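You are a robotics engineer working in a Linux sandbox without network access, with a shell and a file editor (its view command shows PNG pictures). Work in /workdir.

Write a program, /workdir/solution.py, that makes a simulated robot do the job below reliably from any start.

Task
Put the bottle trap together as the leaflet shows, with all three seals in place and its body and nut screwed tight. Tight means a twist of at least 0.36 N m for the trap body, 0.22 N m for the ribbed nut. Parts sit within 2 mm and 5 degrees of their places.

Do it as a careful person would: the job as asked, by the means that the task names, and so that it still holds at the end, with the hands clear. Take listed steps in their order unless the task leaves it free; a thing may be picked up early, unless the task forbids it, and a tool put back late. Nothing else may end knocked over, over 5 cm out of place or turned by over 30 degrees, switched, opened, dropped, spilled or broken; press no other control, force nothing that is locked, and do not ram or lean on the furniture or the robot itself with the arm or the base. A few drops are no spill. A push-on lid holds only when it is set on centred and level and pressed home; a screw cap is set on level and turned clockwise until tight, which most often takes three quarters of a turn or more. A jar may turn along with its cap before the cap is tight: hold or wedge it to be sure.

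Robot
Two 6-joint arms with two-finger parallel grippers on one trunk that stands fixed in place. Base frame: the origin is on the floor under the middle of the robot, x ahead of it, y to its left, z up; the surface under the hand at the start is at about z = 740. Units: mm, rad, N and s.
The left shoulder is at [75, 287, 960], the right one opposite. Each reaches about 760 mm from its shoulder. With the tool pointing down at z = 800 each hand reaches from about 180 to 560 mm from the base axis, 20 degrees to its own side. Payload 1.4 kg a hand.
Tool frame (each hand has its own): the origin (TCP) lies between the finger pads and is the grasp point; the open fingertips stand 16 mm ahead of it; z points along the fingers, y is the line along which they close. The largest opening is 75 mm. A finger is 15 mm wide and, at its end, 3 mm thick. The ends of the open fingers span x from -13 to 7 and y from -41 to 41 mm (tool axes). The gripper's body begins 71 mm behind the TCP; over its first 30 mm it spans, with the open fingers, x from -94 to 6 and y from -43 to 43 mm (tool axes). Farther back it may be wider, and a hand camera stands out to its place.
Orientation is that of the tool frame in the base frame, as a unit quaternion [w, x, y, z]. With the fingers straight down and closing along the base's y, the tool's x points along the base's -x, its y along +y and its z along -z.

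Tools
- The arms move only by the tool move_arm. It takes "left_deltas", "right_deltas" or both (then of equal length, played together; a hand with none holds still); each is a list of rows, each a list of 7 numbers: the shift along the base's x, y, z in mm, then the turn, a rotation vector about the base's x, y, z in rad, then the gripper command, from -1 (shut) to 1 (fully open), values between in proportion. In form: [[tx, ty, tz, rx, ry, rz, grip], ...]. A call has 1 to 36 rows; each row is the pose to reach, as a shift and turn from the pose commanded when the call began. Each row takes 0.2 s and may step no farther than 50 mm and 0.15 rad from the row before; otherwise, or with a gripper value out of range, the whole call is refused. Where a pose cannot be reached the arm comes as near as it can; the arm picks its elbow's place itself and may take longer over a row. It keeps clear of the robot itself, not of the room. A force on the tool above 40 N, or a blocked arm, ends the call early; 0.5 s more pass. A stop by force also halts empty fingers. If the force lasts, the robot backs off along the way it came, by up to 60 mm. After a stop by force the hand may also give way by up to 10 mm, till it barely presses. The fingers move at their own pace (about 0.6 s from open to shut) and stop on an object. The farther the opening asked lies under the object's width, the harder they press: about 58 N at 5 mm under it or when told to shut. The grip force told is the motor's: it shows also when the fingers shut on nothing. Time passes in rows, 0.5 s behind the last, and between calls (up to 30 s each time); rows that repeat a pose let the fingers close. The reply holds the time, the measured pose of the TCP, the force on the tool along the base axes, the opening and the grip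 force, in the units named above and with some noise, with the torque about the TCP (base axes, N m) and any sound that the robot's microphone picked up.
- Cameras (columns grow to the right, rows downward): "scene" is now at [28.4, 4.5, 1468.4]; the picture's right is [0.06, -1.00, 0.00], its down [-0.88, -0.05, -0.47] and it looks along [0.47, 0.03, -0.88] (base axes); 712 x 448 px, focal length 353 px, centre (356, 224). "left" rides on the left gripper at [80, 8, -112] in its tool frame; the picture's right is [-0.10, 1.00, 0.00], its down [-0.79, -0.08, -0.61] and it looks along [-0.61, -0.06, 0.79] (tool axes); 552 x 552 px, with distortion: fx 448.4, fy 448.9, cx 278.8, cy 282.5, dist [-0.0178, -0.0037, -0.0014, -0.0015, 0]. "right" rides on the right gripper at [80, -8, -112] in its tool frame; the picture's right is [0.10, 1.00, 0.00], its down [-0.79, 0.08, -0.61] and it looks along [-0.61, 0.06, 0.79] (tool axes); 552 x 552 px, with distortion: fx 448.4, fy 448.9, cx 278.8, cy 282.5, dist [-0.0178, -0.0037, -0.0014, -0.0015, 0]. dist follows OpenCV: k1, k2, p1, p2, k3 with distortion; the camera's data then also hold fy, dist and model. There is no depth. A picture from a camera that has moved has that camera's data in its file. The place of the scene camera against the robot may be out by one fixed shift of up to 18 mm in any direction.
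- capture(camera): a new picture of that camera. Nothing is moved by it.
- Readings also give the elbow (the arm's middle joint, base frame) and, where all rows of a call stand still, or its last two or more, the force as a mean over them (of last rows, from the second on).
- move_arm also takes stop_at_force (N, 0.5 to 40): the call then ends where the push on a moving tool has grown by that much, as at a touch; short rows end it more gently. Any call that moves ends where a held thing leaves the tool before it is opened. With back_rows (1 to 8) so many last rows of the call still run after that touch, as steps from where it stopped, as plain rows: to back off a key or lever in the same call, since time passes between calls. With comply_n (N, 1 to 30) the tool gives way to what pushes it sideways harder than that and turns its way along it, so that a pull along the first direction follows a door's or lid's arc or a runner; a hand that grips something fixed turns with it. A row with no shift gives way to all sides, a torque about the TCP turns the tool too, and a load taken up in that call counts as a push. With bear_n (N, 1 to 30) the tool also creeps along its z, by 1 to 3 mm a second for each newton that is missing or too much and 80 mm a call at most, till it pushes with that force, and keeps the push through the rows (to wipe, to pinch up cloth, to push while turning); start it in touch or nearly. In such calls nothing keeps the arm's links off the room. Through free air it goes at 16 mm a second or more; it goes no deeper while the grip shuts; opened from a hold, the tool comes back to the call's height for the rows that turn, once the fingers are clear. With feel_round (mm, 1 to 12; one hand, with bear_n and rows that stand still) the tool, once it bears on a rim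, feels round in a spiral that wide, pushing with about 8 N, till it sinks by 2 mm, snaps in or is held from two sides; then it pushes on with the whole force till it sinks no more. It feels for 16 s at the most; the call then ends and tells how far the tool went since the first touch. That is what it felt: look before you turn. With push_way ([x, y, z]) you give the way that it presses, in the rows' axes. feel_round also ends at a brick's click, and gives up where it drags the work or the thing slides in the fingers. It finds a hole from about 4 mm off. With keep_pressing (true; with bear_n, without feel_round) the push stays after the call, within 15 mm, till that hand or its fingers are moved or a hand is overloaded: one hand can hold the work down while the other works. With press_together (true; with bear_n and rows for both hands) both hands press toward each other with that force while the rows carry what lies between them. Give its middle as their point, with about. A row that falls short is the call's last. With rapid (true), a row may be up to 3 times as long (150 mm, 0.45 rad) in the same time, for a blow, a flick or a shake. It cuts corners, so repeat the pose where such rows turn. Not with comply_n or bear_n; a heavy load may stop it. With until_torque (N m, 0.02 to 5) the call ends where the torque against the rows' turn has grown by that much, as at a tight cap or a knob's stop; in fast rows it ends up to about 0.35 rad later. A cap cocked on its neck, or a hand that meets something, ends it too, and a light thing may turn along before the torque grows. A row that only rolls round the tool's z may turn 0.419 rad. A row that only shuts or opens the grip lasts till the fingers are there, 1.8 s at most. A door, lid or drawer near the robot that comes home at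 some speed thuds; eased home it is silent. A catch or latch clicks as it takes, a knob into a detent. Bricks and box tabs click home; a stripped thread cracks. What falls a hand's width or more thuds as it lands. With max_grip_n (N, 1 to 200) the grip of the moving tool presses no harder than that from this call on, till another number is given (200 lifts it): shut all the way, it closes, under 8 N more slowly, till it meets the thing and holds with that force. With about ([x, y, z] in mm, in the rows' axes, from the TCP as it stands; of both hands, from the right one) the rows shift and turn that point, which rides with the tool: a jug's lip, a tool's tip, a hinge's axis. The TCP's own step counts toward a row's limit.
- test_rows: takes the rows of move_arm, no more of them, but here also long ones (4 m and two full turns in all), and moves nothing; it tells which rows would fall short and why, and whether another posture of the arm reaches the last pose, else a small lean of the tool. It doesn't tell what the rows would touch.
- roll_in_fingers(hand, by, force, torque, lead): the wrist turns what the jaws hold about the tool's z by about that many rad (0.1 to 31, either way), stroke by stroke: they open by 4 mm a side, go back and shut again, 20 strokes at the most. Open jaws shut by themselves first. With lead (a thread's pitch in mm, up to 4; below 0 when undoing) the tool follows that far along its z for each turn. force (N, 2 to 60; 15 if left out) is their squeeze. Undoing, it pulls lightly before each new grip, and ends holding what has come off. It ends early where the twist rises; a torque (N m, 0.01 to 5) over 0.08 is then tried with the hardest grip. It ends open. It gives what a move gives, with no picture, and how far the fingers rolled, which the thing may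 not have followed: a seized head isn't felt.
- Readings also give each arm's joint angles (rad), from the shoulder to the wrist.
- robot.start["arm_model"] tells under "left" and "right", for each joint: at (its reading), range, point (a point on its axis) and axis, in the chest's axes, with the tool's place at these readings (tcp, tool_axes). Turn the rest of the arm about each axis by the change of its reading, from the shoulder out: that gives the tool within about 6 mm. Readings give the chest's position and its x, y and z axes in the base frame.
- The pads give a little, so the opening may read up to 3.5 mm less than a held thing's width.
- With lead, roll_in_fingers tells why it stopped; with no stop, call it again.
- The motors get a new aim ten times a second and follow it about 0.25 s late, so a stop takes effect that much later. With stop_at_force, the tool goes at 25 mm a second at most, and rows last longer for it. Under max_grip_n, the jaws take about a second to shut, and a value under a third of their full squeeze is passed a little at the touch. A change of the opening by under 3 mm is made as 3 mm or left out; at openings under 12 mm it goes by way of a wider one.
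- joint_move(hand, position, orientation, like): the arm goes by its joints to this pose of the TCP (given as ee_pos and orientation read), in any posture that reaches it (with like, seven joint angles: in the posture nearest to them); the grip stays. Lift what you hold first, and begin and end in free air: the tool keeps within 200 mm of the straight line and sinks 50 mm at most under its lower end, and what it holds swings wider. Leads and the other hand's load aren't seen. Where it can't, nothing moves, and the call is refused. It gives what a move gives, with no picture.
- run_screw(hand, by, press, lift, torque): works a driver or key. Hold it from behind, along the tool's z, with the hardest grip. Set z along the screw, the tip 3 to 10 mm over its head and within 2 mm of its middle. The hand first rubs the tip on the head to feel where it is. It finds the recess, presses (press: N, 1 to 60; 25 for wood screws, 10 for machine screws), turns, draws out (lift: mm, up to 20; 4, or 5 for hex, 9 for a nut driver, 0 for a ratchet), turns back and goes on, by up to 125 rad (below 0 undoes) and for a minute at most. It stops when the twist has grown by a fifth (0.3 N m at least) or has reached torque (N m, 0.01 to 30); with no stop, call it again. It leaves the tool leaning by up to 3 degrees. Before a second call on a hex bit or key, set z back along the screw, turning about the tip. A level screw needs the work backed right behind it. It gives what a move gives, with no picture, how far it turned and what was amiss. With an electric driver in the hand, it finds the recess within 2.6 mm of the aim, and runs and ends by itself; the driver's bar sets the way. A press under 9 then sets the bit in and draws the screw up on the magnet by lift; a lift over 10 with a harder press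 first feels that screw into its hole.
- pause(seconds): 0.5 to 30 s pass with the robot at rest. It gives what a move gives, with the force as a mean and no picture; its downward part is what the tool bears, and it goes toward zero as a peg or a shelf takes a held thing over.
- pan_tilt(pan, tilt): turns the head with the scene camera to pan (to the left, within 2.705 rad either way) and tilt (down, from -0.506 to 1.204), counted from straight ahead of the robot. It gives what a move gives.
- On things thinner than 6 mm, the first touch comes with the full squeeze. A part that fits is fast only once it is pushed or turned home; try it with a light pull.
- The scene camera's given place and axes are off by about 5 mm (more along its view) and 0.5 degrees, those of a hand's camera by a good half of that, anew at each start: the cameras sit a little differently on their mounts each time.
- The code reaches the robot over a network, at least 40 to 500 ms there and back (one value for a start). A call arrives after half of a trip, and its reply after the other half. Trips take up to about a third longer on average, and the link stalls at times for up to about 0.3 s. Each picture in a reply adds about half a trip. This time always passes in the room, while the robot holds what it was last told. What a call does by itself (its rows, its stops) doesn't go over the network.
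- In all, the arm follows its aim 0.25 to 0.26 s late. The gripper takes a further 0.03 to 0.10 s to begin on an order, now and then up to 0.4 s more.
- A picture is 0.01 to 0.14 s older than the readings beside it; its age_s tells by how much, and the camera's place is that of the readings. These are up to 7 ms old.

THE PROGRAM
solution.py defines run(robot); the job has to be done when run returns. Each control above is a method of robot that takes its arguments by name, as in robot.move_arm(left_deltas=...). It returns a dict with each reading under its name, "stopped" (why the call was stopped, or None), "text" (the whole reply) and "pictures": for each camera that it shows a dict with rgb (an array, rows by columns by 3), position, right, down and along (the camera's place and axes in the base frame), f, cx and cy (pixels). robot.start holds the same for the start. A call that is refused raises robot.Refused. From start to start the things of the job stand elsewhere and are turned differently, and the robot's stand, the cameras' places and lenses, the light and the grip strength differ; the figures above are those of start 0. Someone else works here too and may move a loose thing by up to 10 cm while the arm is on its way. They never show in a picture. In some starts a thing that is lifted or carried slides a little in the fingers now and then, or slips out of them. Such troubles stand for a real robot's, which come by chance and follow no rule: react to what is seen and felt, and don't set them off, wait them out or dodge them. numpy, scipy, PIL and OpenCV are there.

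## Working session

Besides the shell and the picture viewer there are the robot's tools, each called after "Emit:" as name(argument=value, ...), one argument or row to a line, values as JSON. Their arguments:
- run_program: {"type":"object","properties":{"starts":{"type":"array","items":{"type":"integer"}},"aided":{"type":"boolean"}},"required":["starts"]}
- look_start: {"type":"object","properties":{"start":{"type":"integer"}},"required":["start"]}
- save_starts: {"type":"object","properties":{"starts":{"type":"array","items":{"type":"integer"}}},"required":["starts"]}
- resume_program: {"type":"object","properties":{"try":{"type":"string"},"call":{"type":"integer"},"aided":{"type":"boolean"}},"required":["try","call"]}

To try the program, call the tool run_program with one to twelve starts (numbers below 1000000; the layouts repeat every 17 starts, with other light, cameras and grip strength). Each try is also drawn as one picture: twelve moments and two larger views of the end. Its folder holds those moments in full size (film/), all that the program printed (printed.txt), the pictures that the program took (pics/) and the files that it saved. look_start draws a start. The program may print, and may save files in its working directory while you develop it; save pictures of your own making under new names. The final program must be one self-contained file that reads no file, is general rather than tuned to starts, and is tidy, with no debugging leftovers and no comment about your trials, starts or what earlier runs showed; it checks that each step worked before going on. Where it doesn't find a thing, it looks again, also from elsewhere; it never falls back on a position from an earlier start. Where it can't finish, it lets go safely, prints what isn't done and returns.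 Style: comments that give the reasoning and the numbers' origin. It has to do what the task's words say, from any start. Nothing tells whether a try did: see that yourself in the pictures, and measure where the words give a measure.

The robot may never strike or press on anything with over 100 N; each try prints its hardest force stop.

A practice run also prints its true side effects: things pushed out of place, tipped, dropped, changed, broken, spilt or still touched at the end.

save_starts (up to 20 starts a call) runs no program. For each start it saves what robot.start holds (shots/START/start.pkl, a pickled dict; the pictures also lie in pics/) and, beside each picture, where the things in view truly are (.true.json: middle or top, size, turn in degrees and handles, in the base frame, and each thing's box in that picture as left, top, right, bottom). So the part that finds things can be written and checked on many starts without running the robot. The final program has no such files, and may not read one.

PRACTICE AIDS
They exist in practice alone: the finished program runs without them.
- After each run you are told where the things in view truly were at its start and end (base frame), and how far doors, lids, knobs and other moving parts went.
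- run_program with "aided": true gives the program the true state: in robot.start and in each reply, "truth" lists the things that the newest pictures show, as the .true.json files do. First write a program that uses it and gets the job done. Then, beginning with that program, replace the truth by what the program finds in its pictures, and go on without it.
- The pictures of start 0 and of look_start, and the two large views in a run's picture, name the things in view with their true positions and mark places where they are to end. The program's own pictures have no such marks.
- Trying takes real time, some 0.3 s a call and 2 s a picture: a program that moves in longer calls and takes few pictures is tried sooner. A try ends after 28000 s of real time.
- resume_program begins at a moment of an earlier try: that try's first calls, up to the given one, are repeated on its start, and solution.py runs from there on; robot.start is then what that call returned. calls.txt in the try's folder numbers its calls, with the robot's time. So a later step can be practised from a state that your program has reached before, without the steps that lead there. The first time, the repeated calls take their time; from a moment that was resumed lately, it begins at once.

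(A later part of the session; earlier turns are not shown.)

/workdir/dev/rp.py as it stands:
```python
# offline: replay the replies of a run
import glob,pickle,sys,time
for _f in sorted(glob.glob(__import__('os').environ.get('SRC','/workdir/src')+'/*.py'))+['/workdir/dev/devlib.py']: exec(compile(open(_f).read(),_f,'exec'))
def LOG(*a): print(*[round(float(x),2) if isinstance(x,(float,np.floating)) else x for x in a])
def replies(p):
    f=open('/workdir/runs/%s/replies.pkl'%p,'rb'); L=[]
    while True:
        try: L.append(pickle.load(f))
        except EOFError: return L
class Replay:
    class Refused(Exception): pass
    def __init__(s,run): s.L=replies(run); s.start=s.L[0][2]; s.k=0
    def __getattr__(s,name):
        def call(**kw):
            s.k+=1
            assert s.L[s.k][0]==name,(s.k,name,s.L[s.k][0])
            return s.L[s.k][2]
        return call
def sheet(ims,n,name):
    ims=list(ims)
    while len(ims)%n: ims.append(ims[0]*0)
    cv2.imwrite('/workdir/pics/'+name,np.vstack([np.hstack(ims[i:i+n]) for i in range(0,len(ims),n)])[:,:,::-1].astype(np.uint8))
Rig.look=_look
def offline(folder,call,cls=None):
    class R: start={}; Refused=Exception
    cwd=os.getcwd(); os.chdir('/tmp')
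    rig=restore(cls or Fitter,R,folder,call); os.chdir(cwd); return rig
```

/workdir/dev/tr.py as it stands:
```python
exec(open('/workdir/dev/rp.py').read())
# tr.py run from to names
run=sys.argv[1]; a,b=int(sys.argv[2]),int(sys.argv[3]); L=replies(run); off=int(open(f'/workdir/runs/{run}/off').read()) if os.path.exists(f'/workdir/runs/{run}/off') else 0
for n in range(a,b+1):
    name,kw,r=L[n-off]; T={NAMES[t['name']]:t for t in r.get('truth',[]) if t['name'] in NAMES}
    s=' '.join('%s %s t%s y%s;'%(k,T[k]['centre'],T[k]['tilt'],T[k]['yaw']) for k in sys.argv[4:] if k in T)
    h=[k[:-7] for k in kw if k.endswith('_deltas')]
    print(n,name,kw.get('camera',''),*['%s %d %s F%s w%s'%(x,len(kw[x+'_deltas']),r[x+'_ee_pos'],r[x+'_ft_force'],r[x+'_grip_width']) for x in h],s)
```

Emit:
run_program(
  starts=[128,129,130,131,132,133,134,135],
  aided=true,
)

```text
start 128: the program ran to its end; ended at 939 s after 477 calls; force stops 1, the hardest at 40 N; side effects: none; picture: runs/046_start128/film.png
truly, at the start (base frame, mm): trap cup middle [518.0, 172.0, 777.0], turned 156.0 degrees; cup seal middle [370.0, 85.0, 761.0], turned -84.0 degrees; dip tube middle [399.0, 20.0, 798.0], turned -100.0 degrees; cone washer middle [392.0, -134.0, 763.0], turned -84.0 degrees; inlet pipe middle [524.0, -272.0, 791.0], turned -16.0 degrees; flat washer middle [400.0, -224.0, 761.0], turned -84.0 degrees; trap body middle [380.0, 222.0, 776.0], turned 126.0 degrees; ribbed nut middle [560.0, -89.0, 759.0], turned 81.0 degrees; trap parts board middle [431.0, -25.0, 752.0], turned -84.0 degrees
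truly, at the end (base frame, mm): trap cup middle [386.0, 18.0, 777.0], turned 146.0 degrees; cup seal middle [386.0, 17.0, 794.0], turned -160.0 degrees; cone washer middle [387.0, 18.0, 877.0], turned -162.0 degrees; inlet pipe middle [387.0, 18.0, 906.0], turned 18.0 degrees; flat washer middle [386.0, 18.0, 944.0], turned -105.0 degrees; trap body middle [387.0, 31.0, 836.0], turned 86.0 degrees; ribbed nut middle [386.0, 18.0, 875.0], turned -63.0 degrees; trap parts board middle [431.0, -25.0, 752.0], turned -84.0 degrees
Mishap: a part slipped out of the fingers
Mishap: stopped in row 3 (right hand): the force on the tool passed its limit at 40 N (the readings are from after the stop); the commanded pose is now the measured one
Mishap: the body is not where it was
Mishap: no way to take the nut to its place
Mishap: a part slipped out of the fingers
Mishap: a part slipped out of the fingers
undone []

start 129: the program ran to its end; ended at 857 s after 451 calls; force stops 0; side effects: none; picture: runs/046_start129/film.png
truly, at the start (base frame, mm): trap cup middle [413.0, -181.0, 774.0], turned 49.0 degrees; cup seal middle [321.0, 223.0, 761.0], turned -86.0 degrees; dip tube middle [307.0, 104.0, 798.0], turned 127.0 degrees; cone washer middle [337.0, 4.0, 763.0], turned -86.0 degrees; inlet pipe middle [483.0, 144.0, 791.0], turned 12.0 degrees; flat washer middle [344.0, -86.0, 761.0], turned -86.0 degrees; trap body middle [453.0, 325.0, 776.0], turned -171.0 degrees; ribbed nut middle [385.0, 89.0, 759.0], turned -100.0 degrees; trap parts board middle [379.0, 112.0, 752.0], turned -86.0 degrees
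truly, at the end (base frame, mm): trap cup middle [409.0, -17.0, 777.0], turned 169.0 degrees; cup seal middle [408.0, -18.0, 794.0], turned -158.0 degrees; cone washer middle [408.0, -18.0, 877.0], turned 58.0 degrees; inlet pipe middle [409.0, -18.0, 906.0], turned -24.0 degrees; flat washer middle [409.0, -18.0, 944.0], turned -131.0 degrees; trap body middle [414.0, -30.0, 836.0], turned -67.0 degrees; ribbed nut middle [409.0, -17.0, 875.0], turned -155.0 degrees; trap parts board middle [379.0, 112.0, 752.0], turned -86.0 degrees
Mishap: a part slipped out of the fingers
Mishap: a part slipped out of the fingers
Mishap: a part slipped out of the fingers
Mishap: a part slipped out of the fingers
undone []

start 130: the program ran to its end; ended at 1120 s after 570 calls; force stops 0; side effects: none; picture: runs/046_start130/film.png
truly, at the start (base frame, mm): trap cup middle [558.0, 138.0, 777.0], turned -15.0 degrees; cup seal middle [438.0, 232.0, 761.0], turned -93.0 degrees; dip tube middle [587.0, 61.0, 798.0], turned 87.0 degrees; cone washer middle [425.0, 12.0, 763.0], turned -93.0 degrees; inlet pipe middle [358.0, -146.0, 791.0], turned 59.0 degrees; flat washer middle [420.0, -78.0, 761.0], turned -93.0 degrees; trap body middle [332.0, 168.0, 772.0], turned 82.0 degrees; ribbed nut middle [350.0, 262.0, 758.0], turned 106.0 degrees; trap parts board middle [481.0, 114.0, 752.0], turned -93.0 degrees
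truly, at the end (base frame, mm): trap cup middle [437.0, 147.0, 777.0], turned -165.0 degrees; dip tube middle [587.0, 61.0, 798.0], turned 87.0 degrees; cone washer middle [425.0, 12.0, 763.0], turned -93.0 degrees; inlet pipe middle [359.0, -146.0, 791.0], turned 59.0 degrees; flat washer middle [420.0, -78.0, 761.0], turned -93.0 degrees; trap body middle [426.0, 140.0, 842.0], turned -151.0 degrees; ribbed nut middle [345.0, 261.0, 757.0], turned 105.0 degrees; trap parts board middle [482.0, 114.0, 752.0], turned -93.0 degrees; trap leaflet middle [831.0, 61.0, 873.0], turned -87.0 degrees
Mishap: a part slipped out of the fingers
Mishap: the body is not on its seat
Mishap: the cup is not where it was
Mishap: not found: cup
Mishap: the cup is not where it was
Mishap: not found: cup
Mishap: the seal is not where it was
Mishap: not found: seal
Mishap: not found: seal
Mishap: not found: seal
ry: f(*a,**k)
         ~^^^^^^^^
  File "solution.py", line 2441, in job
    rig.work(); print('undone',rig.undone())
    ~~~~~~~~^^
  File "solution.py", line 2335, in work
    in_a_row = 0 if self.attempt(self.advance) else in_a_row + 1
                    ~~~~~~~~~~~~^^^^^^^^^^^^^^
  File "solution.py", line 2438, in attempt
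    if self.troubles>self.most: raise SystemExit('too many troubles')
                                ^^^^^^^^^^^^^^^^^^^^^^^^^^^^^^^^^^^^^
SystemExit: too many troubles

start 131: the program ran to its end; ended at 759 s after 406 calls; force stops 0; side effects: none; picture: runs/046_start131/film.png
truly, at the start (base frame, mm): trap cup middle [539.0, 19.0, 777.0], turned 159.0 degrees; cup seal middle [387.0, 121.0, 761.0], turned -82.0 degrees; dip tube middle [553.0, 124.0, 798.0], turned 149.0 degrees; cone washer middle [419.0, -97.0, 763.0], turned -82.0 degrees; inlet pipe middle [371.0, -262.0, 791.0], turned -132.0 degrees; flat washer middle [433.0, -186.0, 761.0], turned -82.0 degrees; trap body middle [389.0, 241.0, 776.0], turned -178.0 degrees; ribbed nut middle [338.0, -115.0, 759.0], turned -141.0 degrees; trap parts board middle [454.0, 14.0, 752.0], turned -82.0 degrees
truly, at the end (base frame, mm): trap cup middle [439.0, 46.0, 777.0], turned 46.0 degrees; cup seal middle [440.0, 46.0, 794.0], turned -154.0 degrees; cone washer middle [440.0, 46.0, 877.0], turned -25.0 degrees; inlet pipe middle [440.0, 46.0, 906.0], turned -149.0 degrees; flat washer middle [440.0, 47.0, 944.0], turned -116.0 degrees; trap body middle [435.0, 33.0, 836.0], turned -107.0 degrees; ribbed nut middle [439.0, 46.0, 875.0], turned -176.0 degrees; trap parts board middle [454.0, 14.0, 752.0], turned -82.0 degrees
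Mishap: a part slipped out of the fingers
Mishap: a part slipped out of the fingers
undone []

start 132: the program ran to its end; ended at 967 s after 460 calls; force stops 0; side effects: none; picture: runs/046_start132/film.png
truly, at the start (base frame, mm): trap cup middle [397.0, 102.0, 777.0], turned -68.0 degrees; cup seal middle [403.0, 213.0, 761.0], turned -92.0 degrees; dip tube middle [543.0, 111.0, 798.0], turned 164.0 degrees; cone washer middle [396.0, -7.0, 763.0], turned -92.0 degrees; inlet pipe middle [576.0, -29.0, 791.0], turned 153.0 degrees; flat washer middle [393.0, -97.0, 761.0], turned -92.0 degrees; trap body middle [564.0, 287.0, 776.0], turned -40.0 degrees; ribbed nut middle [496.0, 46.0, 759.0], turned 169.0 degrees; trap parts board middle [450.0, 96.0, 752.0], turned -92.0 degrees
truly, at the end (base frame, mm): trap cup middle [457.0, 66.0, 777.0], turned -58.0 degrees; cup seal middle [457.0, 66.0, 794.0], turned -123.0 degrees; inlet pipe middle [457.0, 66.0, 906.0], turned 167.0 degrees; flat washer middle [457.0, 67.0, 944.0], turned -108.0 degrees; trap body middle [455.0, 79.0, 836.0], turned 100.0 degrees; ribbed nut middle [457.0, 66.0, 875.0], turned 154.0 degrees; trap parts board middle [450.0, 96.0, 752.0], turned -92.0 degrees
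Mishap: a part slipped out of the fingers
Mishap: a part slipped out of the fingers
Mishap: the nut is not where it was
Mishap: a part slipped out of the fingers
undone []

start 133: the program ran to its end; ended at 1556 s after 738 calls; force stops 0; side effects: none; picture: runs/046_start133/film.png
truly, at the start (base frame, mm): trap cup middle [301.0, -126.0, 774.0], turned 145.0 degrees; cup seal middle [386.0, 103.0, 761.0], turned -87.0 degrees; dip tube middle [363.0, -33.0, 798.0], turned -173.0 degrees; cone washer middle [398.0, -117.0, 763.0], turned -87.0 degrees; inlet pipe middle [473.0, -186.0, 791.0], turned 53.0 degrees; flat washer middle [403.0, -207.0, 761.0], turned -87.0 degrees; trap body middle [466.0, 90.0, 776.0], turned 87.0 degrees; ribbed nut middle [578.0, -43.0, 759.0], turned 107.0 degrees; trap parts board middle [442.0, -10.0, 752.0], turned -87.0 degrees; red tape gun middle [440.0, 744.0, 769.0], turned 10.0 degrees
truly, at the end (base frame, mm): trap cup middle [442.0, 172.0, 777.0], turned 93.0 degrees; cup seal middle [441.0, 173.0, 794.0], turned -24.0 degrees; dip tube middle [442.0, 173.0, 825.0], turned -132.0 degrees; cone washer middle [441.0, 172.0, 877.0], turned -22.0 degrees; inlet pipe middle [473.0, -186.0, 791.0], turned 53.0 degrees; flat washer middle [403.0, -207.0, 761.0], turned -87.0 degrees; trap body middle [445.0, 185.0, 836.0], turned 77.0 degrees; ribbed nut middle [578.0, -43.0, 759.0], turned 107.0 degrees; trap leaflet middle [772.0, 35.0, 873.0], turned -79.0 degrees
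Mishap: the cone is not on its seat
Mishap: a part slipped out of the fingers
Mishap: not found: cone
Mishap: not found: cone
Mishap: not found: cone
Mishap: not found: cone
Mishap: not found: cone
Mishap: not found: cone
Mishap: not found: cone
Mishap: not found: cone
ry: f(*a,**k)
         ~^^^^^^^^
  File "solution.py", line 2441, in job
    rig.work(); print('undone',rig.undone())
    ~~~~~~~~^^
  File "solution.py", line 2335, in work
    in_a_row = 0 if self.attempt(self.advance) else in_a_row + 1
                    ~~~~~~~~~~~~^^^^^^^^^^^^^^
  File "solution.py", line 2438, in attempt
    if self.troubles>self.most: raise SystemExit('too many troubles')
                                ^^^^^^^^^^^^^^^^^^^^^^^^^^^^^^^^^^^^^
SystemExit: too many troubles

start 134: the program ran to its end; ended at 1015 s after 474 calls; force stops 0; side effects: none; picture: runs/046_start134/film.png
truly, at the start (base frame, mm): trap cup middle [470.0, 127.0, 773.0], turned 26.0 degrees; cup seal middle [270.0, 102.0, 761.0], turned -83.0 degrees; dip tube middle [219.0, -170.0, 798.0], turned 56.0 degrees; cone washer middle [297.0, -116.0, 763.0], turned -83.0 degrees; inlet pipe middle [231.0, -11.0, 791.0], turned 176.0 degrees; flat washer middle [307.0, -206.0, 761.0], turned -83.0 degrees; trap body middle [358.0, 136.0, 776.0], turned 11.0 degrees; ribbed nut middle [394.0, -17.0, 759.0], turned 131.0 degrees; trap parts board middle [334.0, -6.0, 752.0], turned -83.0 degrees; trap leaflet middle [672.0, -4.0, 873.0], turned -104.0 degrees
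truly, at the end (base frame, mm): trap cup middle [404.0, 57.0, 777.0], turned -62.0 degrees; cone washer middle [403.0, 58.0, 877.0], turned 22.0 degrees; inlet pipe middle [404.0, 58.0, 906.0], turned -150.0 degrees; flat washer middle [404.0, 58.0, 944.0], turned -23.0 degrees; trap body middle [408.0, 44.0, 836.0], turned -73.0 degrees; ribbed nut middle [404.0, 57.0, 875.0], turned 138.0 degrees; trap parts board middle [334.0, -6.0, 752.0], turned -83.0 degrees
Mishap: a part slipped out of the fingers
Mishap: a part slipped out of the fingers
Mishap: a part slipped out of the fingers
Mishap: a part slipped out of the fingers
undone []

start 135: the program ran to its end; ended at 892 s after 396 calls; force stops 0; side effects: none; picture: runs/046_start135/film.png
truly, at the start (base frame, mm): trap cup middle [474.0, 20.0, 777.0], turned 104.0 degrees; cup seal middle [295.0, 118.0, 761.0], turned -91.0 degrees; dip tube middle [360.0, -88.0, 798.0], turned -110.0 degrees; cone washer middle [293.0, -102.0, 763.0], turned -91.0 degrees; inlet pipe middle [235.0, -34.0, 791.0], turned -116.0 degrees; flat washer middle [292.0, -192.0, 761.0], turned -91.0 degrees; trap body middle [390.0, 253.0, 776.0], turned -122.0 degrees; ribbed nut middle [201.0, -241.0, 758.0], turned 129.0 degrees; trap parts board middle [344.0, 2.0, 752.0], turned -91.0 degrees; trap leaflet middle [653.0, 122.0, 873.0], turned -85.0 degrees
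truly, at the end (base frame, mm): trap cup middle [352.0, -8.0, 777.0], turned 51.0 degrees; cup seal middle [353.0, -7.0, 794.0], turned -17.0 degrees; cone washer middle [352.0, -8.0, 877.0], turned -121.0 degrees; inlet pipe middle [352.0, -8.0, 906.0], turned 175.0 degrees; flat washer middle [352.0, -8.0, 944.0], turned -149.0 degrees; trap body middle [348.0, -20.0, 836.0], turned -111.0 degrees; ribbed nut middle [352.0, -8.0, 875.0], turned 150.0 degrees; trap parts board middle [344.0, 2.0, 752.0], turned -91.0 degrees
Mishap: a part slipped out of the fingers
Mishap: a part slipped out of the fingers
undone []
```

```bash
cd /workdir; cat > dev/mis.sh <<'EOF'
#!/bin/bash
# mishaps and their recoveries in a batch
for d in /workdir/runs/$1; do echo "== ${d##*/}"; awk '/TROUBLE/{t=1} t && /INJECT|TROUBLE|found|on base|tint|make room|audit/ || /INJECT|left the tool/' $d/log.txt | sed -E 's/^\[([0-9]+) [0-9/]+\]/\1/; s/ +/ /g; s/np.float64//g; s/Stuck//; s/ False$//; s/\[\(0\..*//' | cut -c1-${2:-130} | head -${3:-24}; done
EOF
chmod +x dev/mis.sh; dev/mis.sh '046_*'
```

```text
== 046_start128
 TEXT 39 ['stopped in row 5 (left hand): the held thing left the tool; the commanded pose is now the measured one']
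39 TROUBLE ('a part slipped out of the fingers')
48 found cup 0.65 [-111.6 107.4 22.5] [ 0.1 0.1 10. ] 
280 TROUBLE ('stopped in row 3 (right hand): the force on the tool passed its limit at 40 N (the readings are from after the stop)
295 TROUBLE ('the body is not where it was')
296 TROUBLE ('no way to take the nut to its place')
306 found body 0.47 [167. 28.3 89.1] [ 0.2 -0. 10. ] []
420 INJECT pipe 4 4 [386.7 15.1 931. ] [ 0. -0. 1.]
422 TROUBLE ('a part slipped out of the fingers')
431 on base pipe [0.58, 0.59, 0.59, 0.59, 0.59, 0.59, 0.59, 0.59] [ 1.9 -1. -0.9] [0.9 0. ]
444 INJECT washer 4 5 [ 397.1 -225.8 761.5] [ 0. -0. 1.]
446 TROUBLE ('a part slipped out of the fingers')
450 found washer 0.9 [194.7 -55.3 14.3] [ 0.5 0.2 10. ] []
== 046_start129
79 INJECT body 5 5 [465.9 330.2 779.9] [-0.1 1. -0. ]
81 TROUBLE ('a part slipped out of the fingers')
87 found body 0.67 [-197. 102. 26.2] [-0.1 10. -0.2] 
93 INJECT body 5 5 [465.8 319.6 778.8] [-0. 1. -0.]
95 TROUBLE ('a part slipped out of the fingers')
101 found body 0.64 [-188.1 98.9 28.2] [ 2.5 9.7 -0.6] 
 TEXT 146 ['stopped in row 5 (right hand): the held thing left the tool; the commanded pose is now the measured one']
146 TROUBLE ('a part slipped out of the fingers')
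154 found body 0.6 [154.9 17.3 93.2] [-0. 0.1 10. ] []
435 INJECT washer 4 4 [412. -13.7 954.9] [-0. -0. 1.]
437 TROUBLE ('a part slipped out of the fingers')
445 on base washer [0.86, 0.87, 0.87, 0.87, 0.87, 0.87, 0.87, 0.87] [ 0.7 -0.1 -1.3] [0.7 0. ]
== 046_start130
137 INJECT body 3 5 [432.7 93.6 842. ] [0. 0. 1.]
139 TROUBLE ('a part slipped out of the fingers')
145 found body 0.58 [ 20.9 -49.1 93.8] [ 0.1 0. 10. ] 
149 TROUBLE ('the body is not on its seat')
168 TROUBLE ('the cup is not where it was')
227 TROUBLE ('not found: cup')
268 found cup 0.51 [-196.6 -6.4 27.7] [-0. -0.2 10. ] 
286 TROUBLE ('the cup is not where it was')
347 TROUBLE ('not found: cup')
392 found cup 0.44 [-31. -48.5 27.6] [-0.8 0.7 -9.9] 
396 TROUBLE ('the seal is not where it was')
452 TROUBLE ('not found: seal')
512 TROUBLE ('not found: seal')
570 TROUBLE ('not found: seal')
== 046_start131
74 INJECT body 5 5 [404.9 245.9 778.9] [-0. 1. -0.]
76 TROUBLE ('a part slipped out of the fingers')
82 found body 0.59 [-216.1 -19.2 29.8] [-0.6 10. -0.5] 
280 INJECT nut 3 4 [375.3 4.3 894.3] [ 0. -0. 1.]
282 TROUBLE ('a part slipped out of the fingers')
291 on base nut [0.56, 0.56, 0.56, 0.56, 0.56, 0.56, 0.56, 0.56] [1.5 0.5 1.1] [-1.4 -0.6]
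291 audit cone
== 046_start132
69 INJECT body 4 4 [397.9 92.7 850.9] [ 0. -0. 1.]
71 TROUBLE ('a part slipped out of the fingers')
80 on base body [0.59, 0.59, 0.59, 0.59, 0.59, 0.59, 0.59, 0.59] [-1.6 0.3 1.1] [0.2 0. ]
156 INJECT tube 5 5 [543.7 99.5 797.8] [-0. 0. 1.]
158 TROUBLE ('a part slipped out of the fingers')
166 found tube 0.57 [-19.6 90. 48.2] [-0.1 -0. 10. ] []
236 TROUBLE ('the nut is not where it was')
242 found nut 0.66 [110.3 28.1 8.2] [-0. 0. 10.] 
283 INJECT nut 3 5 [366.9 89.9 880.4] [ 0. -0. 1.]
285 TROUBLE ('a part slipped out of the fingers')
317 found body 0.41 [ -9.2 -87.5 87.9] [-0. -0.1 10. ] 
== 046_start133
242 TROUBLE ('the cone is not on its seat')
262 INJECT cone 4 4 [445.3 167.6 885.9] [-0. 0. 1.]
264 TROUBLE ('a part slipped out of the fingers')
324 TROUBLE ('not found: cone')
383 TROUBLE ('not found: cone')
448 TROUBLE ('not found: cone')
504 TROUBLE ('not found: cone')
561 TROUBLE ('not found: cone')
621 TROUBLE ('not found: cone')
679 TROUBLE ('not found: cone')
738 TROUBLE ('not found: cone')
== 046_start134
79 TROUBLE ('a part slipped out of the fingers')
81 audit pipe
83 found seal 0.82 [-115. -48.8 9.8] [-0.1 -0.1 10. ] 
87 found pipe 0.63 [ 16.8 -18.8 39.4] [ 0. 0. 10.] []
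104 INJECT seal 4 4 [ 419.5 -147.5 824.4] [ 0. -0. 1.]
106 TROUBLE ('a part slipped out of the fingers')
115 on base seal [0.66, 0.67, 0.67, 0.67, 0.67, 0.68, 0.68, 0.68] [-0.2 0.2 -0.7] [0.2 1.7]
214 INJECT body 11 11 [383.7 30.9 920.7] [-0.4 -0.7 0.5]
216 TROUBLE ('a part slipped out of the fingers')
223 found body 0.61 [-58.2 -56.3 88.2] [-0.1 -0. 10. ] []
311 INJECT nut 9 9 [388.6 -14.7 780. ] [0. 0. 1.]
313 TROUBLE ('a part slipped out of the fingers')
321 on base nut [0.33, 0.34, 0.34, 0.34, 0.34, 0.4, 0.4, 0.42] [ 0.9 2. -18.5] [-1.8 18.5]
335 found nut 0.72 [-18.4 74.9 9.4] [ 0. 0.2 10. ] 
== 046_start135
41 INJECT cup 3 4 [411.5 58.4 801.8] [ 0. -0. 1.]
87 INJECT body 7 18 [403.9 252.3 800.9] [-0.8 0.5 -0. ]
89 TROUBLE ('a part slipped out of the fingers')
95 found body 0.56 [-195.7 49.5 28.4] [-9.5 3.1 -0.2] 
201 INJECT tube 4 4 [334.6 19.9 929.5] [-0. -0. 1.]
203 TROUBLE ('a part slipped out of the fingers')
212 on base tube [0.21, 0.24, 0.25, 0.27, 0.28, 0.28, 0.28, 0.33] [-2.4 2.2 2.9] [ 0.4 -1.6]
212 tint 1.13 37.6
```

```bash
cd /workdir; cat dev/lg.sh; dev/lg.sh 046_start130 118 170 230; python dev/tr.py 046_start130 124 168 cup body | cut -c1-190
```

```text
#!/bin/bash
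# lg.sh run from to
awk -v a=${2:-0} -v b=${3:-9999} '{ if (match($0,/^\[[0-9]+/)) n=substr($0,2,RLENGTH-1)+0; if (n>=a && n<=b) print }' /workdir/runs/$1/log.txt | grep -v "CHECKPOINT" | cut -c1-${4:-250}
[119 245/472] looks [('cup', [0.56, None]), ('body', [0.38, 0.58])]
[119 245/472] end body 0.31 0.86
[121 251/479] second body 0.5 0.43 [ 112.8 -196.9  147.3]
[121 251/479] align body [-0.3 -0.  74.3] [-0.5  0.1] [ 0.2 -0.2]
[122 254/484] lower body 64.3 [ 0.6 -0.6 65.6] [-1.1  0.3  4.4]
[127 258/493] looks [('cup', [0.63, None]), ('body', [0.54, 0.57])]
[127 258/493] seat body 0.57 [-0.   0.7 -0.5] [ 0.3 -0. ]
[127 258/493] TRUTH cup [432, 95, 777] t0 @127; seal [432, 95, 794] t0 @127; tube [587, 61, 798] t0 @127; cone [425, 12, 763] t0 @127; pipe [358, -146, 791] t0 @127; washer [420, -78, 761] t0 @127; body [432, 109, 842] t0 @127; nu
[130 269/502] close in body 0.71
[132 271/505] close in body 0.62
[134 275/511] clasp body 43.8 55.5
[137 286/531] INJECT body 3 5 [432.7  93.6 842. ] [0. 0. 1.]
[139 289/534] TROUBLE Stuck('a part slipped out of the fingers') False
[139 289/534] TRUTH cup [433, 96, 777] t0 @139; seal [432, 96, 794] t0 @139; tube [587, 61, 798] t0 @139; cone [425, 12, 763] t0 @139; pipe [358, -146, 791] t0 @139; washer [420, -78, 761] t0 @139; body [422, 88, 842] t0 @139; nut
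[143 294/539] snapshot [ 61.6 -84.   15. ] 370 43 left
[145 298/546] snapshot [ 20.7 -48.9  94.7] 260 15 left
[145 298/549] found body 0.58 [ 20.9 -49.1  93.8] [ 0.1  0.  10. ] [(0.33, 'body')]
[145 298/549] TRUTH cup [433, 96, 777] t0 @145; seal [432, 96, 794] t0 @145; tube [587, 61, 798] t0 @145; cone [425, 12, 763] t0 @145; pipe [358, -146, 791] t0 @145; washer [420, -78, 761] t0 @145; body [422, 88, 842] t0 @145; nut
[149 305/558] looks [('cup', [0.63, 0.65]), ('body', [0.6, 0.63])]
[149 305/558] seat body 0.63 [ 0.7 10.  -0.8] [0.4 7.1]
[149 305/558] TROUBLE Stuck('the body is not on its seat') False
[149 305/558] TRUTH cup [433, 96, 777] t0 @149; seal [432, 96, 794] t0 @149; tube [587, 61, 798] t0 @149; cone [425, 12, 763] t0 @149; pipe [358, -146, 791] t0 @149; washer [420, -78, 761] t0 @149; body [422, 88, 842] t0 @149; nut
[154 314/570] wide cup 0.82 0.64 [-0.  -0.2  0.2  0.8 -5.8 -2.8]
[154 314/570] looks [('cup', [0.59, 0.64]), ('seal', [0.77, 0.94])]
[154 314/570] seat seal 0.94 [ 1.1  0.3 -2.6] [4.4 1.3]
[154 314/570] TRUTH cup [433, 96, 777] t0 @154; seal [432, 96, 794] t0 @154; tube [587, 61, 798] t0 @154; cone [425, 12, 763] t0 @154; pipe [358, -146, 791] t0 @154; washer [420, -78, 761] t0 @154; body [422, 88, 842] t0 @154; nut
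[154 314/570] TRUTH cup [433, 96, 777] t0 @154; seal [432, 96, 794] t0 @154; tube [587, 61, 798] t0 @154; cone [425, 12, 763] t0 @154; pipe [358, -146, 791] t0 @154; washer [420, -78, 761] t0 @154; body [422, 88, 842] t0 @154; nut
[154 314/571] plan body 1.0 left tilt 15.0
[157 322/578] close in body 0.61
[159 325/581] close in body 0.63
[161 329/584] clasp body 43.6 49.5
[163 330/588] held body 0.56 [-0.5  1.1  2.   0.   0.1  0.7]
[163 330/589] carry body 1.0
[167 337/605] looks [('cup', [0.0, 0.0]), ('body', [0.49, 0.57])]
[168 340/608] TROUBLE Stuck('the cup is not where it was') False
[168 340/608] TRUTH cup [434, 96, 803] t1 @168; seal [434, 97, 820] t1 @168; tube [587, 61, 798] t0 @168; cone [425, 12, 763] t0 @168; pipe [358, -146, 791] t0 @168; washer [420, -78, 761] t0 @168; body [423, 91, 868] t1 @168; nut
124 move_arm  left 1 [425.1, 94.8, 879.4] F[0.5, -0.5, -0.4] w60.1 cup [432.0, 95.0, 777.0] t0 y1.0; body [432.0, 109.0, 842.0] t0 y91.0;
125 move_arm  left 7 [379.1, 93.1, 895.8] F[1.5, -1.1, -1.1] w60.1 cup [432.0, 95.0, 777.0] t0 y1.0; body [432.0, 109.0, 842.0] t0 y91.0;
126 capture right cup [432.0, 95.0, 777.0] t0 y1.0; body [432.0, 109.0, 842.0] t0 y91.0;
127 capture left cup [432.0, 95.0, 777.0] t0 y1.0; body [432.0, 109.0, 842.0] t0 y91.0;
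128 move_arm  right 21 [253.0, -298.5, 989.9] F[-1.0, 0.3, -0.6] w75.0 cup [432.0, 95.0, 777.0] t0 y1.0; body [432.0, 109.0, 842.0] t0 y91.0;
129 move_arm  left 18 [427.6, 91.9, 941.0] F[0.1, -1.3, 0.7] w64.0 cup [432.0, 95.0, 777.0] t0 y1.0; body [432.0, 109.0, 842.0] t0 y91.0;
130 capture left cup [432.0, 95.0, 777.0] t0 y1.0; body [432.0, 109.0, 842.0] t0 y91.0;
131 move_arm  left 5 [428.5, 92.0, 912.5] F[0.4, -1.3, 0.8] w64.0 cup [432.0, 95.0, 777.0] t0 y1.0; body [432.0, 109.0, 842.0] t0 y91.0;
132 capture left cup [432.0, 95.0, 777.0] t0 y1.0; body [432.0, 109.0, 842.0] t0 y91.0;
133 move_arm  left 5 [430.5, 93.4, 888.5] F[-0.8, -0.2, 0.8] w64.0 cup [432.0, 95.0, 777.0] t0 y1.0; body [432.0, 109.0, 842.0] t0 y91.0;
134 move_arm  left 1 [429.8, 94.0, 887.9] F[0.7, -0.2, 2.0] w43.8 cup [432.0, 95.0, 777.0] t0 y1.0; body [432.0, 109.0, 842.0] t0 y91.0;
135 move_arm  left 22 [434.0, 97.9, 886.6] F[4.4, -3.0, 7.5] w43.8 cup [434.0, 99.0, 777.0] t0 y-107.0; body [447.0, 95.0, 842.0] t0 y-16.0;
136 move_arm  left 22 [431.9, 91.7, 884.0] F[1.9, -1.0, 6.9] w43.8 cup [433.0, 96.0, 777.0] t0 y-158.0; body [422.0, 88.0, 842.0] t0 y-143.0;
137 move_arm  left 2 [432.9, 92.7, 884.9] F[-1.0, -0.1, 0.5] w43.8 cup [433.0, 96.0, 777.0] t0 y-158.0; body [422.0, 88.0, 842.0] t0 y-143.0;
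138 move_arm  left 4 [432.7, 93.6, 902.1] F[0.3, 0.4, 0.1] w57.8 cup [433.0, 96.0, 777.0] t0 y-158.0; body [422.0, 88.0, 842.0] t0 y-143.0;
139 move_arm  left 1 [432.8, 93.3, 904.5] F[-0.4, 0.2, -1.3] w0.0 cup [433.0, 96.0, 777.0] t0 y-158.0; body [422.0, 88.0, 842.0] t0 y-143.0;
140 pause  cup [433.0, 96.0, 777.0] t0 y-158.0; body [422.0, 88.0, 842.0] t0 y-143.0;
141 move_arm  left 1 [433.5, 92.4, 904.6] F[2.1, -1.1, 0.2] w64.8 cup [433.0, 96.0, 777.0] t0 y-158.0; body [422.0, 88.0, 842.0] t0 y-143.0;
142 move_arm  left 7 [326.0, 49.3, 990.0] F[2.2, -1.8, -1.6] w64.8 cup [433.0, 96.0, 777.0] t0 y-158.0; body [422.0, 88.0, 842.0] t0 y-143.0;
143 capture left cup [433.0, 96.0, 777.0] t0 y-158.0; body [422.0, 88.0, 842.0] t0 y-143.0;
144 move_arm  left 6 [367.4, 63.6, 952.0] F[0.6, -3.7, 1.0] w64.8 cup [433.0, 96.0, 777.0] t0 y-158.0; body [422.0, 88.0, 842.0] t0 y-143.0;
145 capture left cup [433.0, 96.0, 777.0] t0 y-158.0; body [422.0, 88.0, 842.0] t0 y-143.0;
146 move_arm  left 4 [377.5, 66.8, 934.1] F[0.2, -0.7, 1.5] w64.8 cup [433.0, 96.0, 777.0] t0 y-158.0; body [422.0, 88.0, 842.0] t0 y-143.0;
147 move_arm  right 11 [439.1, -7.8, 954.1] F[0.2, -0.4, 0.1] w75.0 cup [433.0, 96.0, 777.0] t0 y-158.0; body [422.0, 88.0, 842.0] t0 y-143.0;
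148 capture right cup [433.0, 96.0, 777.0] t0 y-158.0; body [422.0, 88.0, 842.0] t0 y-143.0;
149 capture left cup [433.0, 96.0, 777.0] t0 y-158.0; body [422.0, 88.0, 842.0] t0 y-143.0;
150 pause  cup [433.0, 96.0, 777.0] t0 y-158.0; body [422.0, 88.0, 842.0] t0 y-143.0;
151 move_arm  left 10 [330.0, 106.1, 870.3] F[2.6, -3.1, -1.2] w64.8 cup [433.0, 96.0, 777.0] t0 y-158.0; body [422.0, 88.0, 842.0] t0 y-143.0;
152 move_arm  right 5 [442.7, -1.6, 865.0] F[-9.6, -2.8, 1.1] w75.0 cup [433.0, 96.0, 777.0] t0 y-158.0; body [422.0, 88.0, 842.0] t0 y-143.0;
153 capture right cup [433.0, 96.0, 777.0] t0 y-158.0; body [422.0, 88.0, 842.0] t0 y-143.0;
154 capture left cup [433.0, 96.0, 777.0] t0 y-158.0; body [422.0, 88.0, 842.0] t0 y-143.0;
155 move_arm  right 12 [252.1, -297.1, 991.2] F[3.6, -1.3, 2.1] w75.0 cup [433.0, 96.0, 777.0] t0 y-158.0; body [422.0, 88.0, 842.0] t0 y-143.0;
156 move_arm  left 11 [417.0, 102.6, 935.8] F[-4.4, 2.2, -1.4] w64.8 cup [433.0, 96.0, 777.0] t0 y-158.0; body [422.0, 88.0, 842.0] t0 y-143.0;
157 capture left cup [433.0, 96.0, 777.0] t0 y-158.0; body [422.0, 88.0, 842.0] t0 y-143.0;
158 move_arm  left 5 [424.5, 100.7, 910.7] F[-0.1, -0.2, 0.2] w64.8 cup [433.0, 96.0, 777.0] t0 y-158.0; body [422.0, 88.0, 842.0] t0 y-143.0;
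159 capture left cup [433.0, 96.0, 777.0] t0 y-158.0; body [422.0, 88.0, 842.0] t0 y-143.0;
160 move_arm  left 4 [430.6, 97.9, 889.9] F[0.4, -0.5, 0.7] w64.8 cup [433.0, 96.0, 777.0] t0 y-158.0; body [422.0, 88.0, 842.0] t0 y-143.0;
161 move_arm  left 1 [429.5, 98.6, 886.7] F[-1.6, 0.0, -0.2] w43.6 cup [433.0, 96.0, 777.0] t0 y-158.0; body [422.0, 88.0, 842.0] t0 y-143.0;
162 move_arm  left 5 [427.4, 100.4, 906.4] F[-1.6, 0.1, -1.5] w43.6 cup [430.0, 98.0, 796.0] t0 y-158.0; body [420.0, 90.0, 861.0] t0 y-143.0;
163 capture left cup [430.0, 98.0, 796.0] t0 y-158.0; body [420.0, 90.0, 861.0] t0 y-143.0;
164 move_arm  left 4 [433.0, 99.3, 912.5] F[-4.8, 1.0, -4.9] w43.6 cup [434.0, 97.0, 803.0] t1 y-171.0; body [422.0, 91.0, 867.0] t1 y-156.0;
165 move_arm  right 13 [380.0, 5.1, 873.4] F[2.4, 1.5, 0.8] w75.0 cup [434.0, 97.0, 803.0] t1 y-171.0; body [423.0, 91.0, 868.0] t1 y-156.0;
166 capture right cup [434.0, 97.0, 803.0] t1 y-171.0; body [423.0, 91.0, 868.0] t1 y-156.0;
167 capture left cup [434.0, 97.0, 803.0] t1 y-171.0; body [423.0, 91.0, 868.0] t1 y-156.0;
168 move_arm  left 1 [433.3, 98.5, 912.7] F[-6.1, 3.1, -1.9] w43.6 cup [434.0, 96.0, 803.0] t1 y-171.0; body [423.0, 91.0, 868.0] t1 y-156.0;
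```

```bash
cd /workdir; dev/lg.sh 046_start128 262 335 200 | grep -v TRUTH; python dev/tr.py 046_start128 272 300 body nut | cut -c1-190
```

```text
[267 518/934] looks [('body', [0.43, 0.6]), ('cone', [0.88, 0.88])]
[267 518/934] end cone 0.21 0.28
[267 518/934] align cone [ 0.1  0.2 50.9] [0.1 0.2] [-0.2 -0.3]
[268 522/936] lower cone 43.77 [-0.2  0.6 43.8] [-0.2 -0.2  1.1]
[272 526/940] clings cone 0.03
[274 526/946] looks [('body', [0.45, 0.5]), ('cone', [0.9, 0.93])]
[274 526/946] seat cone 0.93 [ 0.   0.6 -0.4] [-0.2 -0.2]
[274 526/947] plan nut 1.0 right tilt 15.0
[277 536/958] close in nut 0.58
   TEXT 280 ['stops so far: 1, the hardest at 40 N', 'stopped in row 3 (right hand): the force on the tool passed its limit at 40 N (the readings are from after the stop); the commanded pose is now th
[280 541/967] TROUBLE Stuck('stopped in row 3 (right hand): the force on the tool passed its limit at 40 N (the readings are from after the stop); the commanded pose is now the measured one') False
   TEXT 281 ['stops so far: 1, the hardest at 40 N']
[281 542/970] plan nut 1.0 right tilt 30.0
   TEXT 282 ['stops so far: 1, the hardest at 40 N']
   TEXT 283 ['stops so far: 1, the hardest at 40 N']
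[284 552/984] close in nut 0.66
   TEXT 285 ['stops so far: 1, the hardest at 40 N']
[286 555/989] close in nut 0.66
   TEXT 287 ['stops so far: 1, the hardest at 40 N']
   TEXT 288 ['stops so far: 1, the hardest at 40 N']
[288 558/995] clasp nut 52.5 31.1
   TEXT 289 ['stops so far: 1, the hardest at 40 N']
[290 560/999] held nut 0.62 [-0.5  0.4 -0.4  0.1  0.   0.9]
[290 560/999] carry nut 1.0
   TEXT 291 ['stops so far: 1, the hardest at 40 N']
   TEXT 292 ['stops so far: 1, the hardest at 40 N']
[294 568/1017] looks [('body', [0.0, 0.0]), ('nut', [0.62, 0.67])]
   TEXT 295 ['stops so far: 1, the hardest at 40 N']
[295 572/1020] TROUBLE Stuck('the body is not where it was') False
   TEXT 296 ['stops so far: 1, the hardest at 40 N']
[296 573/1021] carry nut -0.01
[296 573/1021] TROUBLE Stuck('no way to take the nut to its place') False
   TEXT 297 ['stops so far: 1, the hardest at 40 N']
   TEXT 298 ['stops so far: 1, the hardest at 40 N']
   TEXT 299 ['stops so far: 1, the hardest at 40 N']
[300 582/1033] snapshot [177.   -3.7  15. ] 370 44 left
   TEXT 301 ['stops so far: 1, the hardest at 40 N']
[302 588/1045] snapshot [166.7  31.1  88.6] 260 10 left
   TEXT 303 ['stops so far: 1, the hardest at 40 N']
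[304 593/1053] snapshot [ 53.8 -32.8  15. ] 370 3 left
   TEXT 305 ['stops so far: 1, the hardest at 40 N']
[306 597/1061] snapshot [249.5 -90.6  15. ] 370 0 left
[306 597/1064] found body 0.47 [167.   28.3  89.1] [ 0.2 -0.  10. ] []
   TEXT 307 ['stops so far: 1, the hardest at 40 N']
   TEXT 308 ['stops so far: 1, the hardest at 40 N']
   TEXT 309 ['stops so far: 1, the hardest at 40 N']
[311 611/1086] looks [('body', [0.6, 0.64]), ('cone', [0.85, 0.88])]
[311 611/1086] seat cone 0.88 [ 0.6 -0.1 -0.2] [-0.5 -0.5]
[311 611/1087] carry nut 1.0
   TEXT 312 ['stops so far: 1, the hardest at 40 N']
   TEXT 313 ['stops so far: 1, the hardest at 40 N']
   TEXT 314 ['stops so far: 1, the hardest at 40 N']
[316 624/1109] looks [('body', [0.59, 0.59]), ('nut', [0.62, 0.66])]
[316 624/1109] end nut 1.8 0.32
[316 624/1109] align nut [-1.7 -0.2 73. ] [-1.8 -0.2] [ 0.6 -0.3]
   TEXT 317 ['stops so far: 1, the hardest at 40 N']
[319 628/1115] looks [('body', [0.6, 0.61]), ('nut', [0.62, 0.68])]
[319 628/1115] end nut 1.04 0.31
[319 628/1115] align nut [-0.1 -1.1 58.1] [-0.1 -1. ] [-0.  -0.2]
   TEXT 320 ['stops so far: 1, the hardest at 40 N']
   TEXT 321 ['stops so far: 1, the hardest at 40 N']
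   TEXT 322 ['stops so far: 1, the hardest at 40 N']
   TEXT 323 ['stops so far: 1, the hardest at 40 N']
   TEXT 324 ['stops so far: 1, the hardest at 40 N']
[326 636/1129] looks [('body', [0.61, 0.52]), ('nut', [0.69, 0.7])]
[326 636/1129] end nut 0.98 0.31
[326 636/1129] align nut [ 1.   0.3 59.3] [0.9 0.2] [0.  0.2]
   TEXT 327 ['stops so far: 1, the hardest at 40 N']
   TEXT 328 ['stops so far: 1, the hardest at 40 N']
   TEXT 329 ['stops so far: 1, the hardest at 40 N']
   TEXT 330 ['stops so far: 1, the hardest at 40 N']
   TEXT 331 ['stops so far: 1, the hardest at 40 N']
[333 644/1141] looks [('body', [0.61, 0.52]), ('nut', [0.67, 0.68])]
[333 644/1141] end nut 0.36 0.3
[333 644/1141] align nut [ 0.3  0.2 60.1] [0.3 0.2] [ 0.2 -0.2]
   TEXT 334 ['stops so far: 1, the hardest at 40 N']
[334 647/1144] lower nut 46.65 [-0.5 -0.3 46.6] [-0.1  0.2  0.1]
   TEXT 335 ['stops so far: 1, the hardest at 40 N']
   TEXT 336 ['stops so far: 1, the hardest at 40 N']
   TEXT 337 ['stops so far: 1, the hardest at 40 N']
272 capture right body [487.0, -148.0, 836.0] t0 y76.0; nut [560.0, -89.0, 759.0] t0 y81.0;
273 capture left body [487.0, -148.0, 836.0] t0 y76.0; nut [560.0, -89.0, 759.0] t0 y81.0;
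274 capture right body [487.0, -148.0, 836.0] t0 y76.0; nut [560.0, -89.0, 759.0] t0 y81.0;
275 move_arm  left 20 [250.6, 356.9, 988.2] F[-2.3, -1.0, -3.0] w74.6 body [487.0, -148.0, 836.0] t0 y76.0; nut [560.0, -89.0, 759.0] t0 y81.0;
276 move_arm  right 8 [547.4, -72.3, 825.1] F[9.0, 8.3, 0.5] w66.6 body [486.0, -148.0, 836.0] t0 y78.0; nut [560.0, -89.0, 759.0] t0 y81.0;
277 capture right body [486.0, -149.0, 836.0] t0 y79.0; nut [560.0, -89.0, 759.0] t0 y81.0;
278 move_arm  right 5 [558.9, -68.6, 807.3] F[-7.4, -3.3, 2.5] w66.6 body [484.0, -154.0, 836.0] t0 y78.0; nut [560.0, -90.0, 760.0] t1 y81.0;
279 move_arm  right 4 [552.0, -73.1, 780.8] F[-2.6, -1.9, -1.4] w66.6 body [484.0, -155.0, 836.0] t0 y78.0; nut [557.0, -93.0, 759.0] t0 y81.0;
280 move_arm  right 6 [556.5, -69.8, 780.3] F[-16.8, -9.2, -0.2] w66.6 body [484.0, -155.0, 836.0] t0 y78.0; nut [557.0, -93.0, 759.0] t0 y81.0;
281 pause  body [484.0, -155.0, 836.0] t0 y78.0; nut [557.0, -93.0, 759.0] t0 y81.0;
282 move_arm  right 22 [256.2, -299.1, 992.0] F[3.9, -1.0, 2.7] w66.6 body [485.0, -157.0, 836.0] t0 y74.0; nut [557.0, -93.0, 759.0] t0 y81.0;
283 move_arm  right 15 [535.4, -64.3, 824.9] F[-3.8, -2.0, 1.8] w66.6 body [485.0, -157.0, 836.0] t0 y74.0; nut [557.0, -93.0, 759.0] t0 y81.0;
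284 capture right body [485.0, -157.0, 836.0] t0 y74.0; nut [557.0, -93.0, 759.0] t0 y81.0;
285 move_arm  right 5 [543.9, -79.4, 800.2] F[-3.4, -2.1, 0.6] w66.6 body [483.0, -173.0, 836.0] t0 y72.0; nut [557.0, -93.0, 759.0] t0 y81.0;
286 capture right body [483.0, -173.0, 836.0] t0 y72.0; nut [557.0, -93.0, 759.0] t0 y81.0;
287 move_arm  right 4 [553.8, -85.3, 781.6] F[-2.3, -1.2, -0.2] w66.6 body [483.0, -176.0, 836.0] t0 y69.0; nut [557.0, -93.0, 759.0] t0 y81.0;
288 move_arm  right 1 [554.7, -86.7, 781.1] F[-0.5, -1.2, -0.3] w52.5 body [483.0, -176.0, 836.0] t0 y69.0; nut [557.0, -94.0, 760.0] t0 y82.0;
289 move_arm  right 5 [553.7, -87.4, 803.0] F[1.7, 0.3, -1.5] w52.5 body [483.0, -176.0, 836.0] t0 y69.0; nut [556.0, -95.0, 781.0] t0 y82.0;
290 capture right body [483.0, -176.0, 836.0] t0 y69.0; nut [556.0, -95.0, 781.0] t0 y82.0;
291 move_arm  right 11 [481.6, -157.8, 934.7] F[-4.4, -1.5, -0.8] w52.5 body [483.0, -176.0, 836.0] t0 y69.0; nut [485.0, -161.0, 913.0] t1 y113.0;
292 move_arm  left 17 [455.3, -64.2, 945.1] F[3.6, -1.1, 1.4] w74.6 body [483.0, -176.0, 836.0] t0 y69.0; nut [485.0, -161.0, 913.0] t1 y113.0;
293 capture left body [483.0, -176.0, 836.0] t0 y69.0; nut [485.0, -161.0, 913.0] t1 y113.0;
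294 capture right body [483.0, -176.0, 836.0] t0 y69.0; nut [485.0, -161.0, 912.0] t1 y113.0;
295 move_arm  right 2 [481.6, -158.7, 934.8] F[0.2, -0.2, 0.3] w52.5 body [483.0, -176.0, 836.0] t0 y69.0; nut [485.0, -162.0, 912.0] t1 y113.0;
296 pause  body [483.0, -176.0, 836.0] t0 y69.0; nut [485.0, -162.0, 912.0] t1 y113.0;
297 pause  body [483.0, -176.0, 836.0] t0 y69.0; nut [485.0, -162.0, 912.0] t1 y113.0;
298 move_arm  right 9 [254.3, -303.9, 989.6] F[1.6, 0.1, 0.7] w52.5 body [483.0, -176.0, 836.0] t0 y69.0; nut [249.0, -304.0, 976.0] t30 y98.0;
299 move_arm  left 21 [371.4, -147.5, 983.0] F[-0.1, 1.0, -0.1] w74.6 body [483.0, -176.0, 836.0] t0 y69.0; nut [249.0, -304.0, 976.0] t30 y98.0;
300 capture left body [483.0, -176.0, 836.0] t0 y69.0; nut [249.0, -304.0, 976.0] t30 y98.0;
```

```bash
cd /workdir; dev/lg.sh 046_start133 215 250 200 | grep -v TRUTH; echo; dev/lg.sh 046_start132 270 330 200 | grep -v TRUTH;  echo; dev/lg.sh 046_start131 288 305 200 | grep -v TRUTH
```

```text
[215 509/875] looks [('body', [0.69, 0.72])]
[215 509/875] seat tube 0.64 [-0.3  1.5  3.3] [0.8 3.4]
[215 509/876] plan cone 1.0 left tilt 15.0
[218 519/883] close in cone 0.93
[220 523/886] close in cone 0.92
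[225 534/896] clasp cone 5.6 18.0
[227 536/901] held cone 0.89 [-0.2 -0.7  0.9 -0.2 -0.3  0.3]
[227 536/901] carry cone 1.0
[231 544/921] looks [('body', [0.66, 0.6]), ('cone', [0.87, 0.91])]
[231 544/921] end cone 3.89 0.34
[231 544/921] align cone [-3.8 -0.6 66.3] [-3.9 -0.5] [ 0.4 -0.5]
[235 551/934] looks [('body', [0.62, 0.53]), ('cone', [0.84, 0.92])]
[235 551/934] end cone 0.57 0.29
[235 551/934] align cone [ 0.3  0.5 50.3] [0.3 0.5] [0.1 0. ]
[236 555/937] lower cone 43.98 [ 0.1 -0.7 46. ] [-0.2 -0.3  1.2]
[240 560/943] clings cone 0.07
[241 560/945] wide cone 0.88 0.91 [ 1.2 -0.  -0.9  0.  -0.4  0. ]
[242 560/948] looks [('body', [0.71, 0.61]), ('cone', [0.91, 0.92])]
[242 560/948] seat cone 0.92 [ 5.5 -2.4  2.8] [-19.8   7.6]
[242 560/948] TROUBLE Stuck('the cone is not on its seat') False
[243 566/951] plan cone 1.0 left tilt 15.0
[245 568/955] close in cone 0.91
[247 572/959] close in cone 0.9
[250 580/964] clasp cone 5.0 18.6

[273 578/972] looks [('body', [0.59, 0.55]), ('nut', [0.59, 0.53])]
[273 578/972] seat nut 0.59 [-0.  -0.3  0. ] [0.1 0.2]
[276 587/979] close in nut 0.58
[278 590/984] close in nut 0.55
[280 594/988] clasp nut 52.4 53.7
[283 606/1011] INJECT nut 3 5 [366.9  89.9 880.4] [ 0. -0.  1.]
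[285 608/1014] TROUBLE Stuck('a part slipped out of the fingers') False
[289 614/1018] snapshot [  38.7 -120.8   15. ] 370 44 left
[291 618/1026] snapshot [-84.9 -46.4  15. ] 370 14 left
[293 622/1030] snapshot [ -79.4 -166.3   15. ] 370 0 left
[295 627/1037] snapshot [-280. -120.   15.] 370 203 left
[297 632/1046] snapshot [-80.  80.  15.] 370 154 left
[299 637/1052] snapshot [ 160. -120.   15.] 370 112 right
[301 644/1062] snapshot [-280.  160.   15.] 370 54 left
[303 648/1068] snapshot [320.   0.  15.] 370 38 right
[305 654/1075] snapshot [-0. 80. 15.] 370 23 left
[307 659/1083] snapshot [-120. -200.   15.] 370 14 left
[309 663/1088] snapshot [ 360.  -119.9   15. ] 370 10 right
[311 669/1094] snapshot [  40.1 -200.    15. ] 370 4 left
[313 676/1104] snapshot [-359.9 -200.1   15. ] 370 1 left
[315 680/1109] snapshot [-360.   119.9   15. ] 370 0 left
[317 685/1115] snapshot [ -8.8 -90.2  87.6] 260 0 left
[317 685/1118] found body 0.41 [ -9.2 -87.5  87.9] [-0.  -0.1 10. ] [(0.32, 'body')]
[321 696/1132] looks [('body', [0.59, 0.56]), ('nut', [0.59, 0.53])]
[321 696/1132] seat nut 0.59 [-0.1  0.4 -2. ] [ 0.1 -0.3]
[324 708/1140] close in nut 0.57
[326 710/1144] close in nut 0.55
[328 715/1148] clasp nut 52.9 54.2

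[289 532/918] looks [('body', [0.46, 0.55])]
[291 532/928] on base nut [0.56, 0.56, 0.56, 0.56, 0.56, 0.56, 0.56, 0.56] [1.5 0.5 1.1] [-1.4 -0.6]
[291 532/928] audit cone
[295 542/938] looks [('body', [0.54, 0.6]), ('nut', [0.62, 0.55])]
[295 542/938] seat nut 0.62 [-0.1 -0.1 -0.1] [-0.6 -0.4]
[298 548/943] close in nut 0.56
[300 551/949] close in nut 0.53
[302 555/953] clasp nut 52.4 59.0
```

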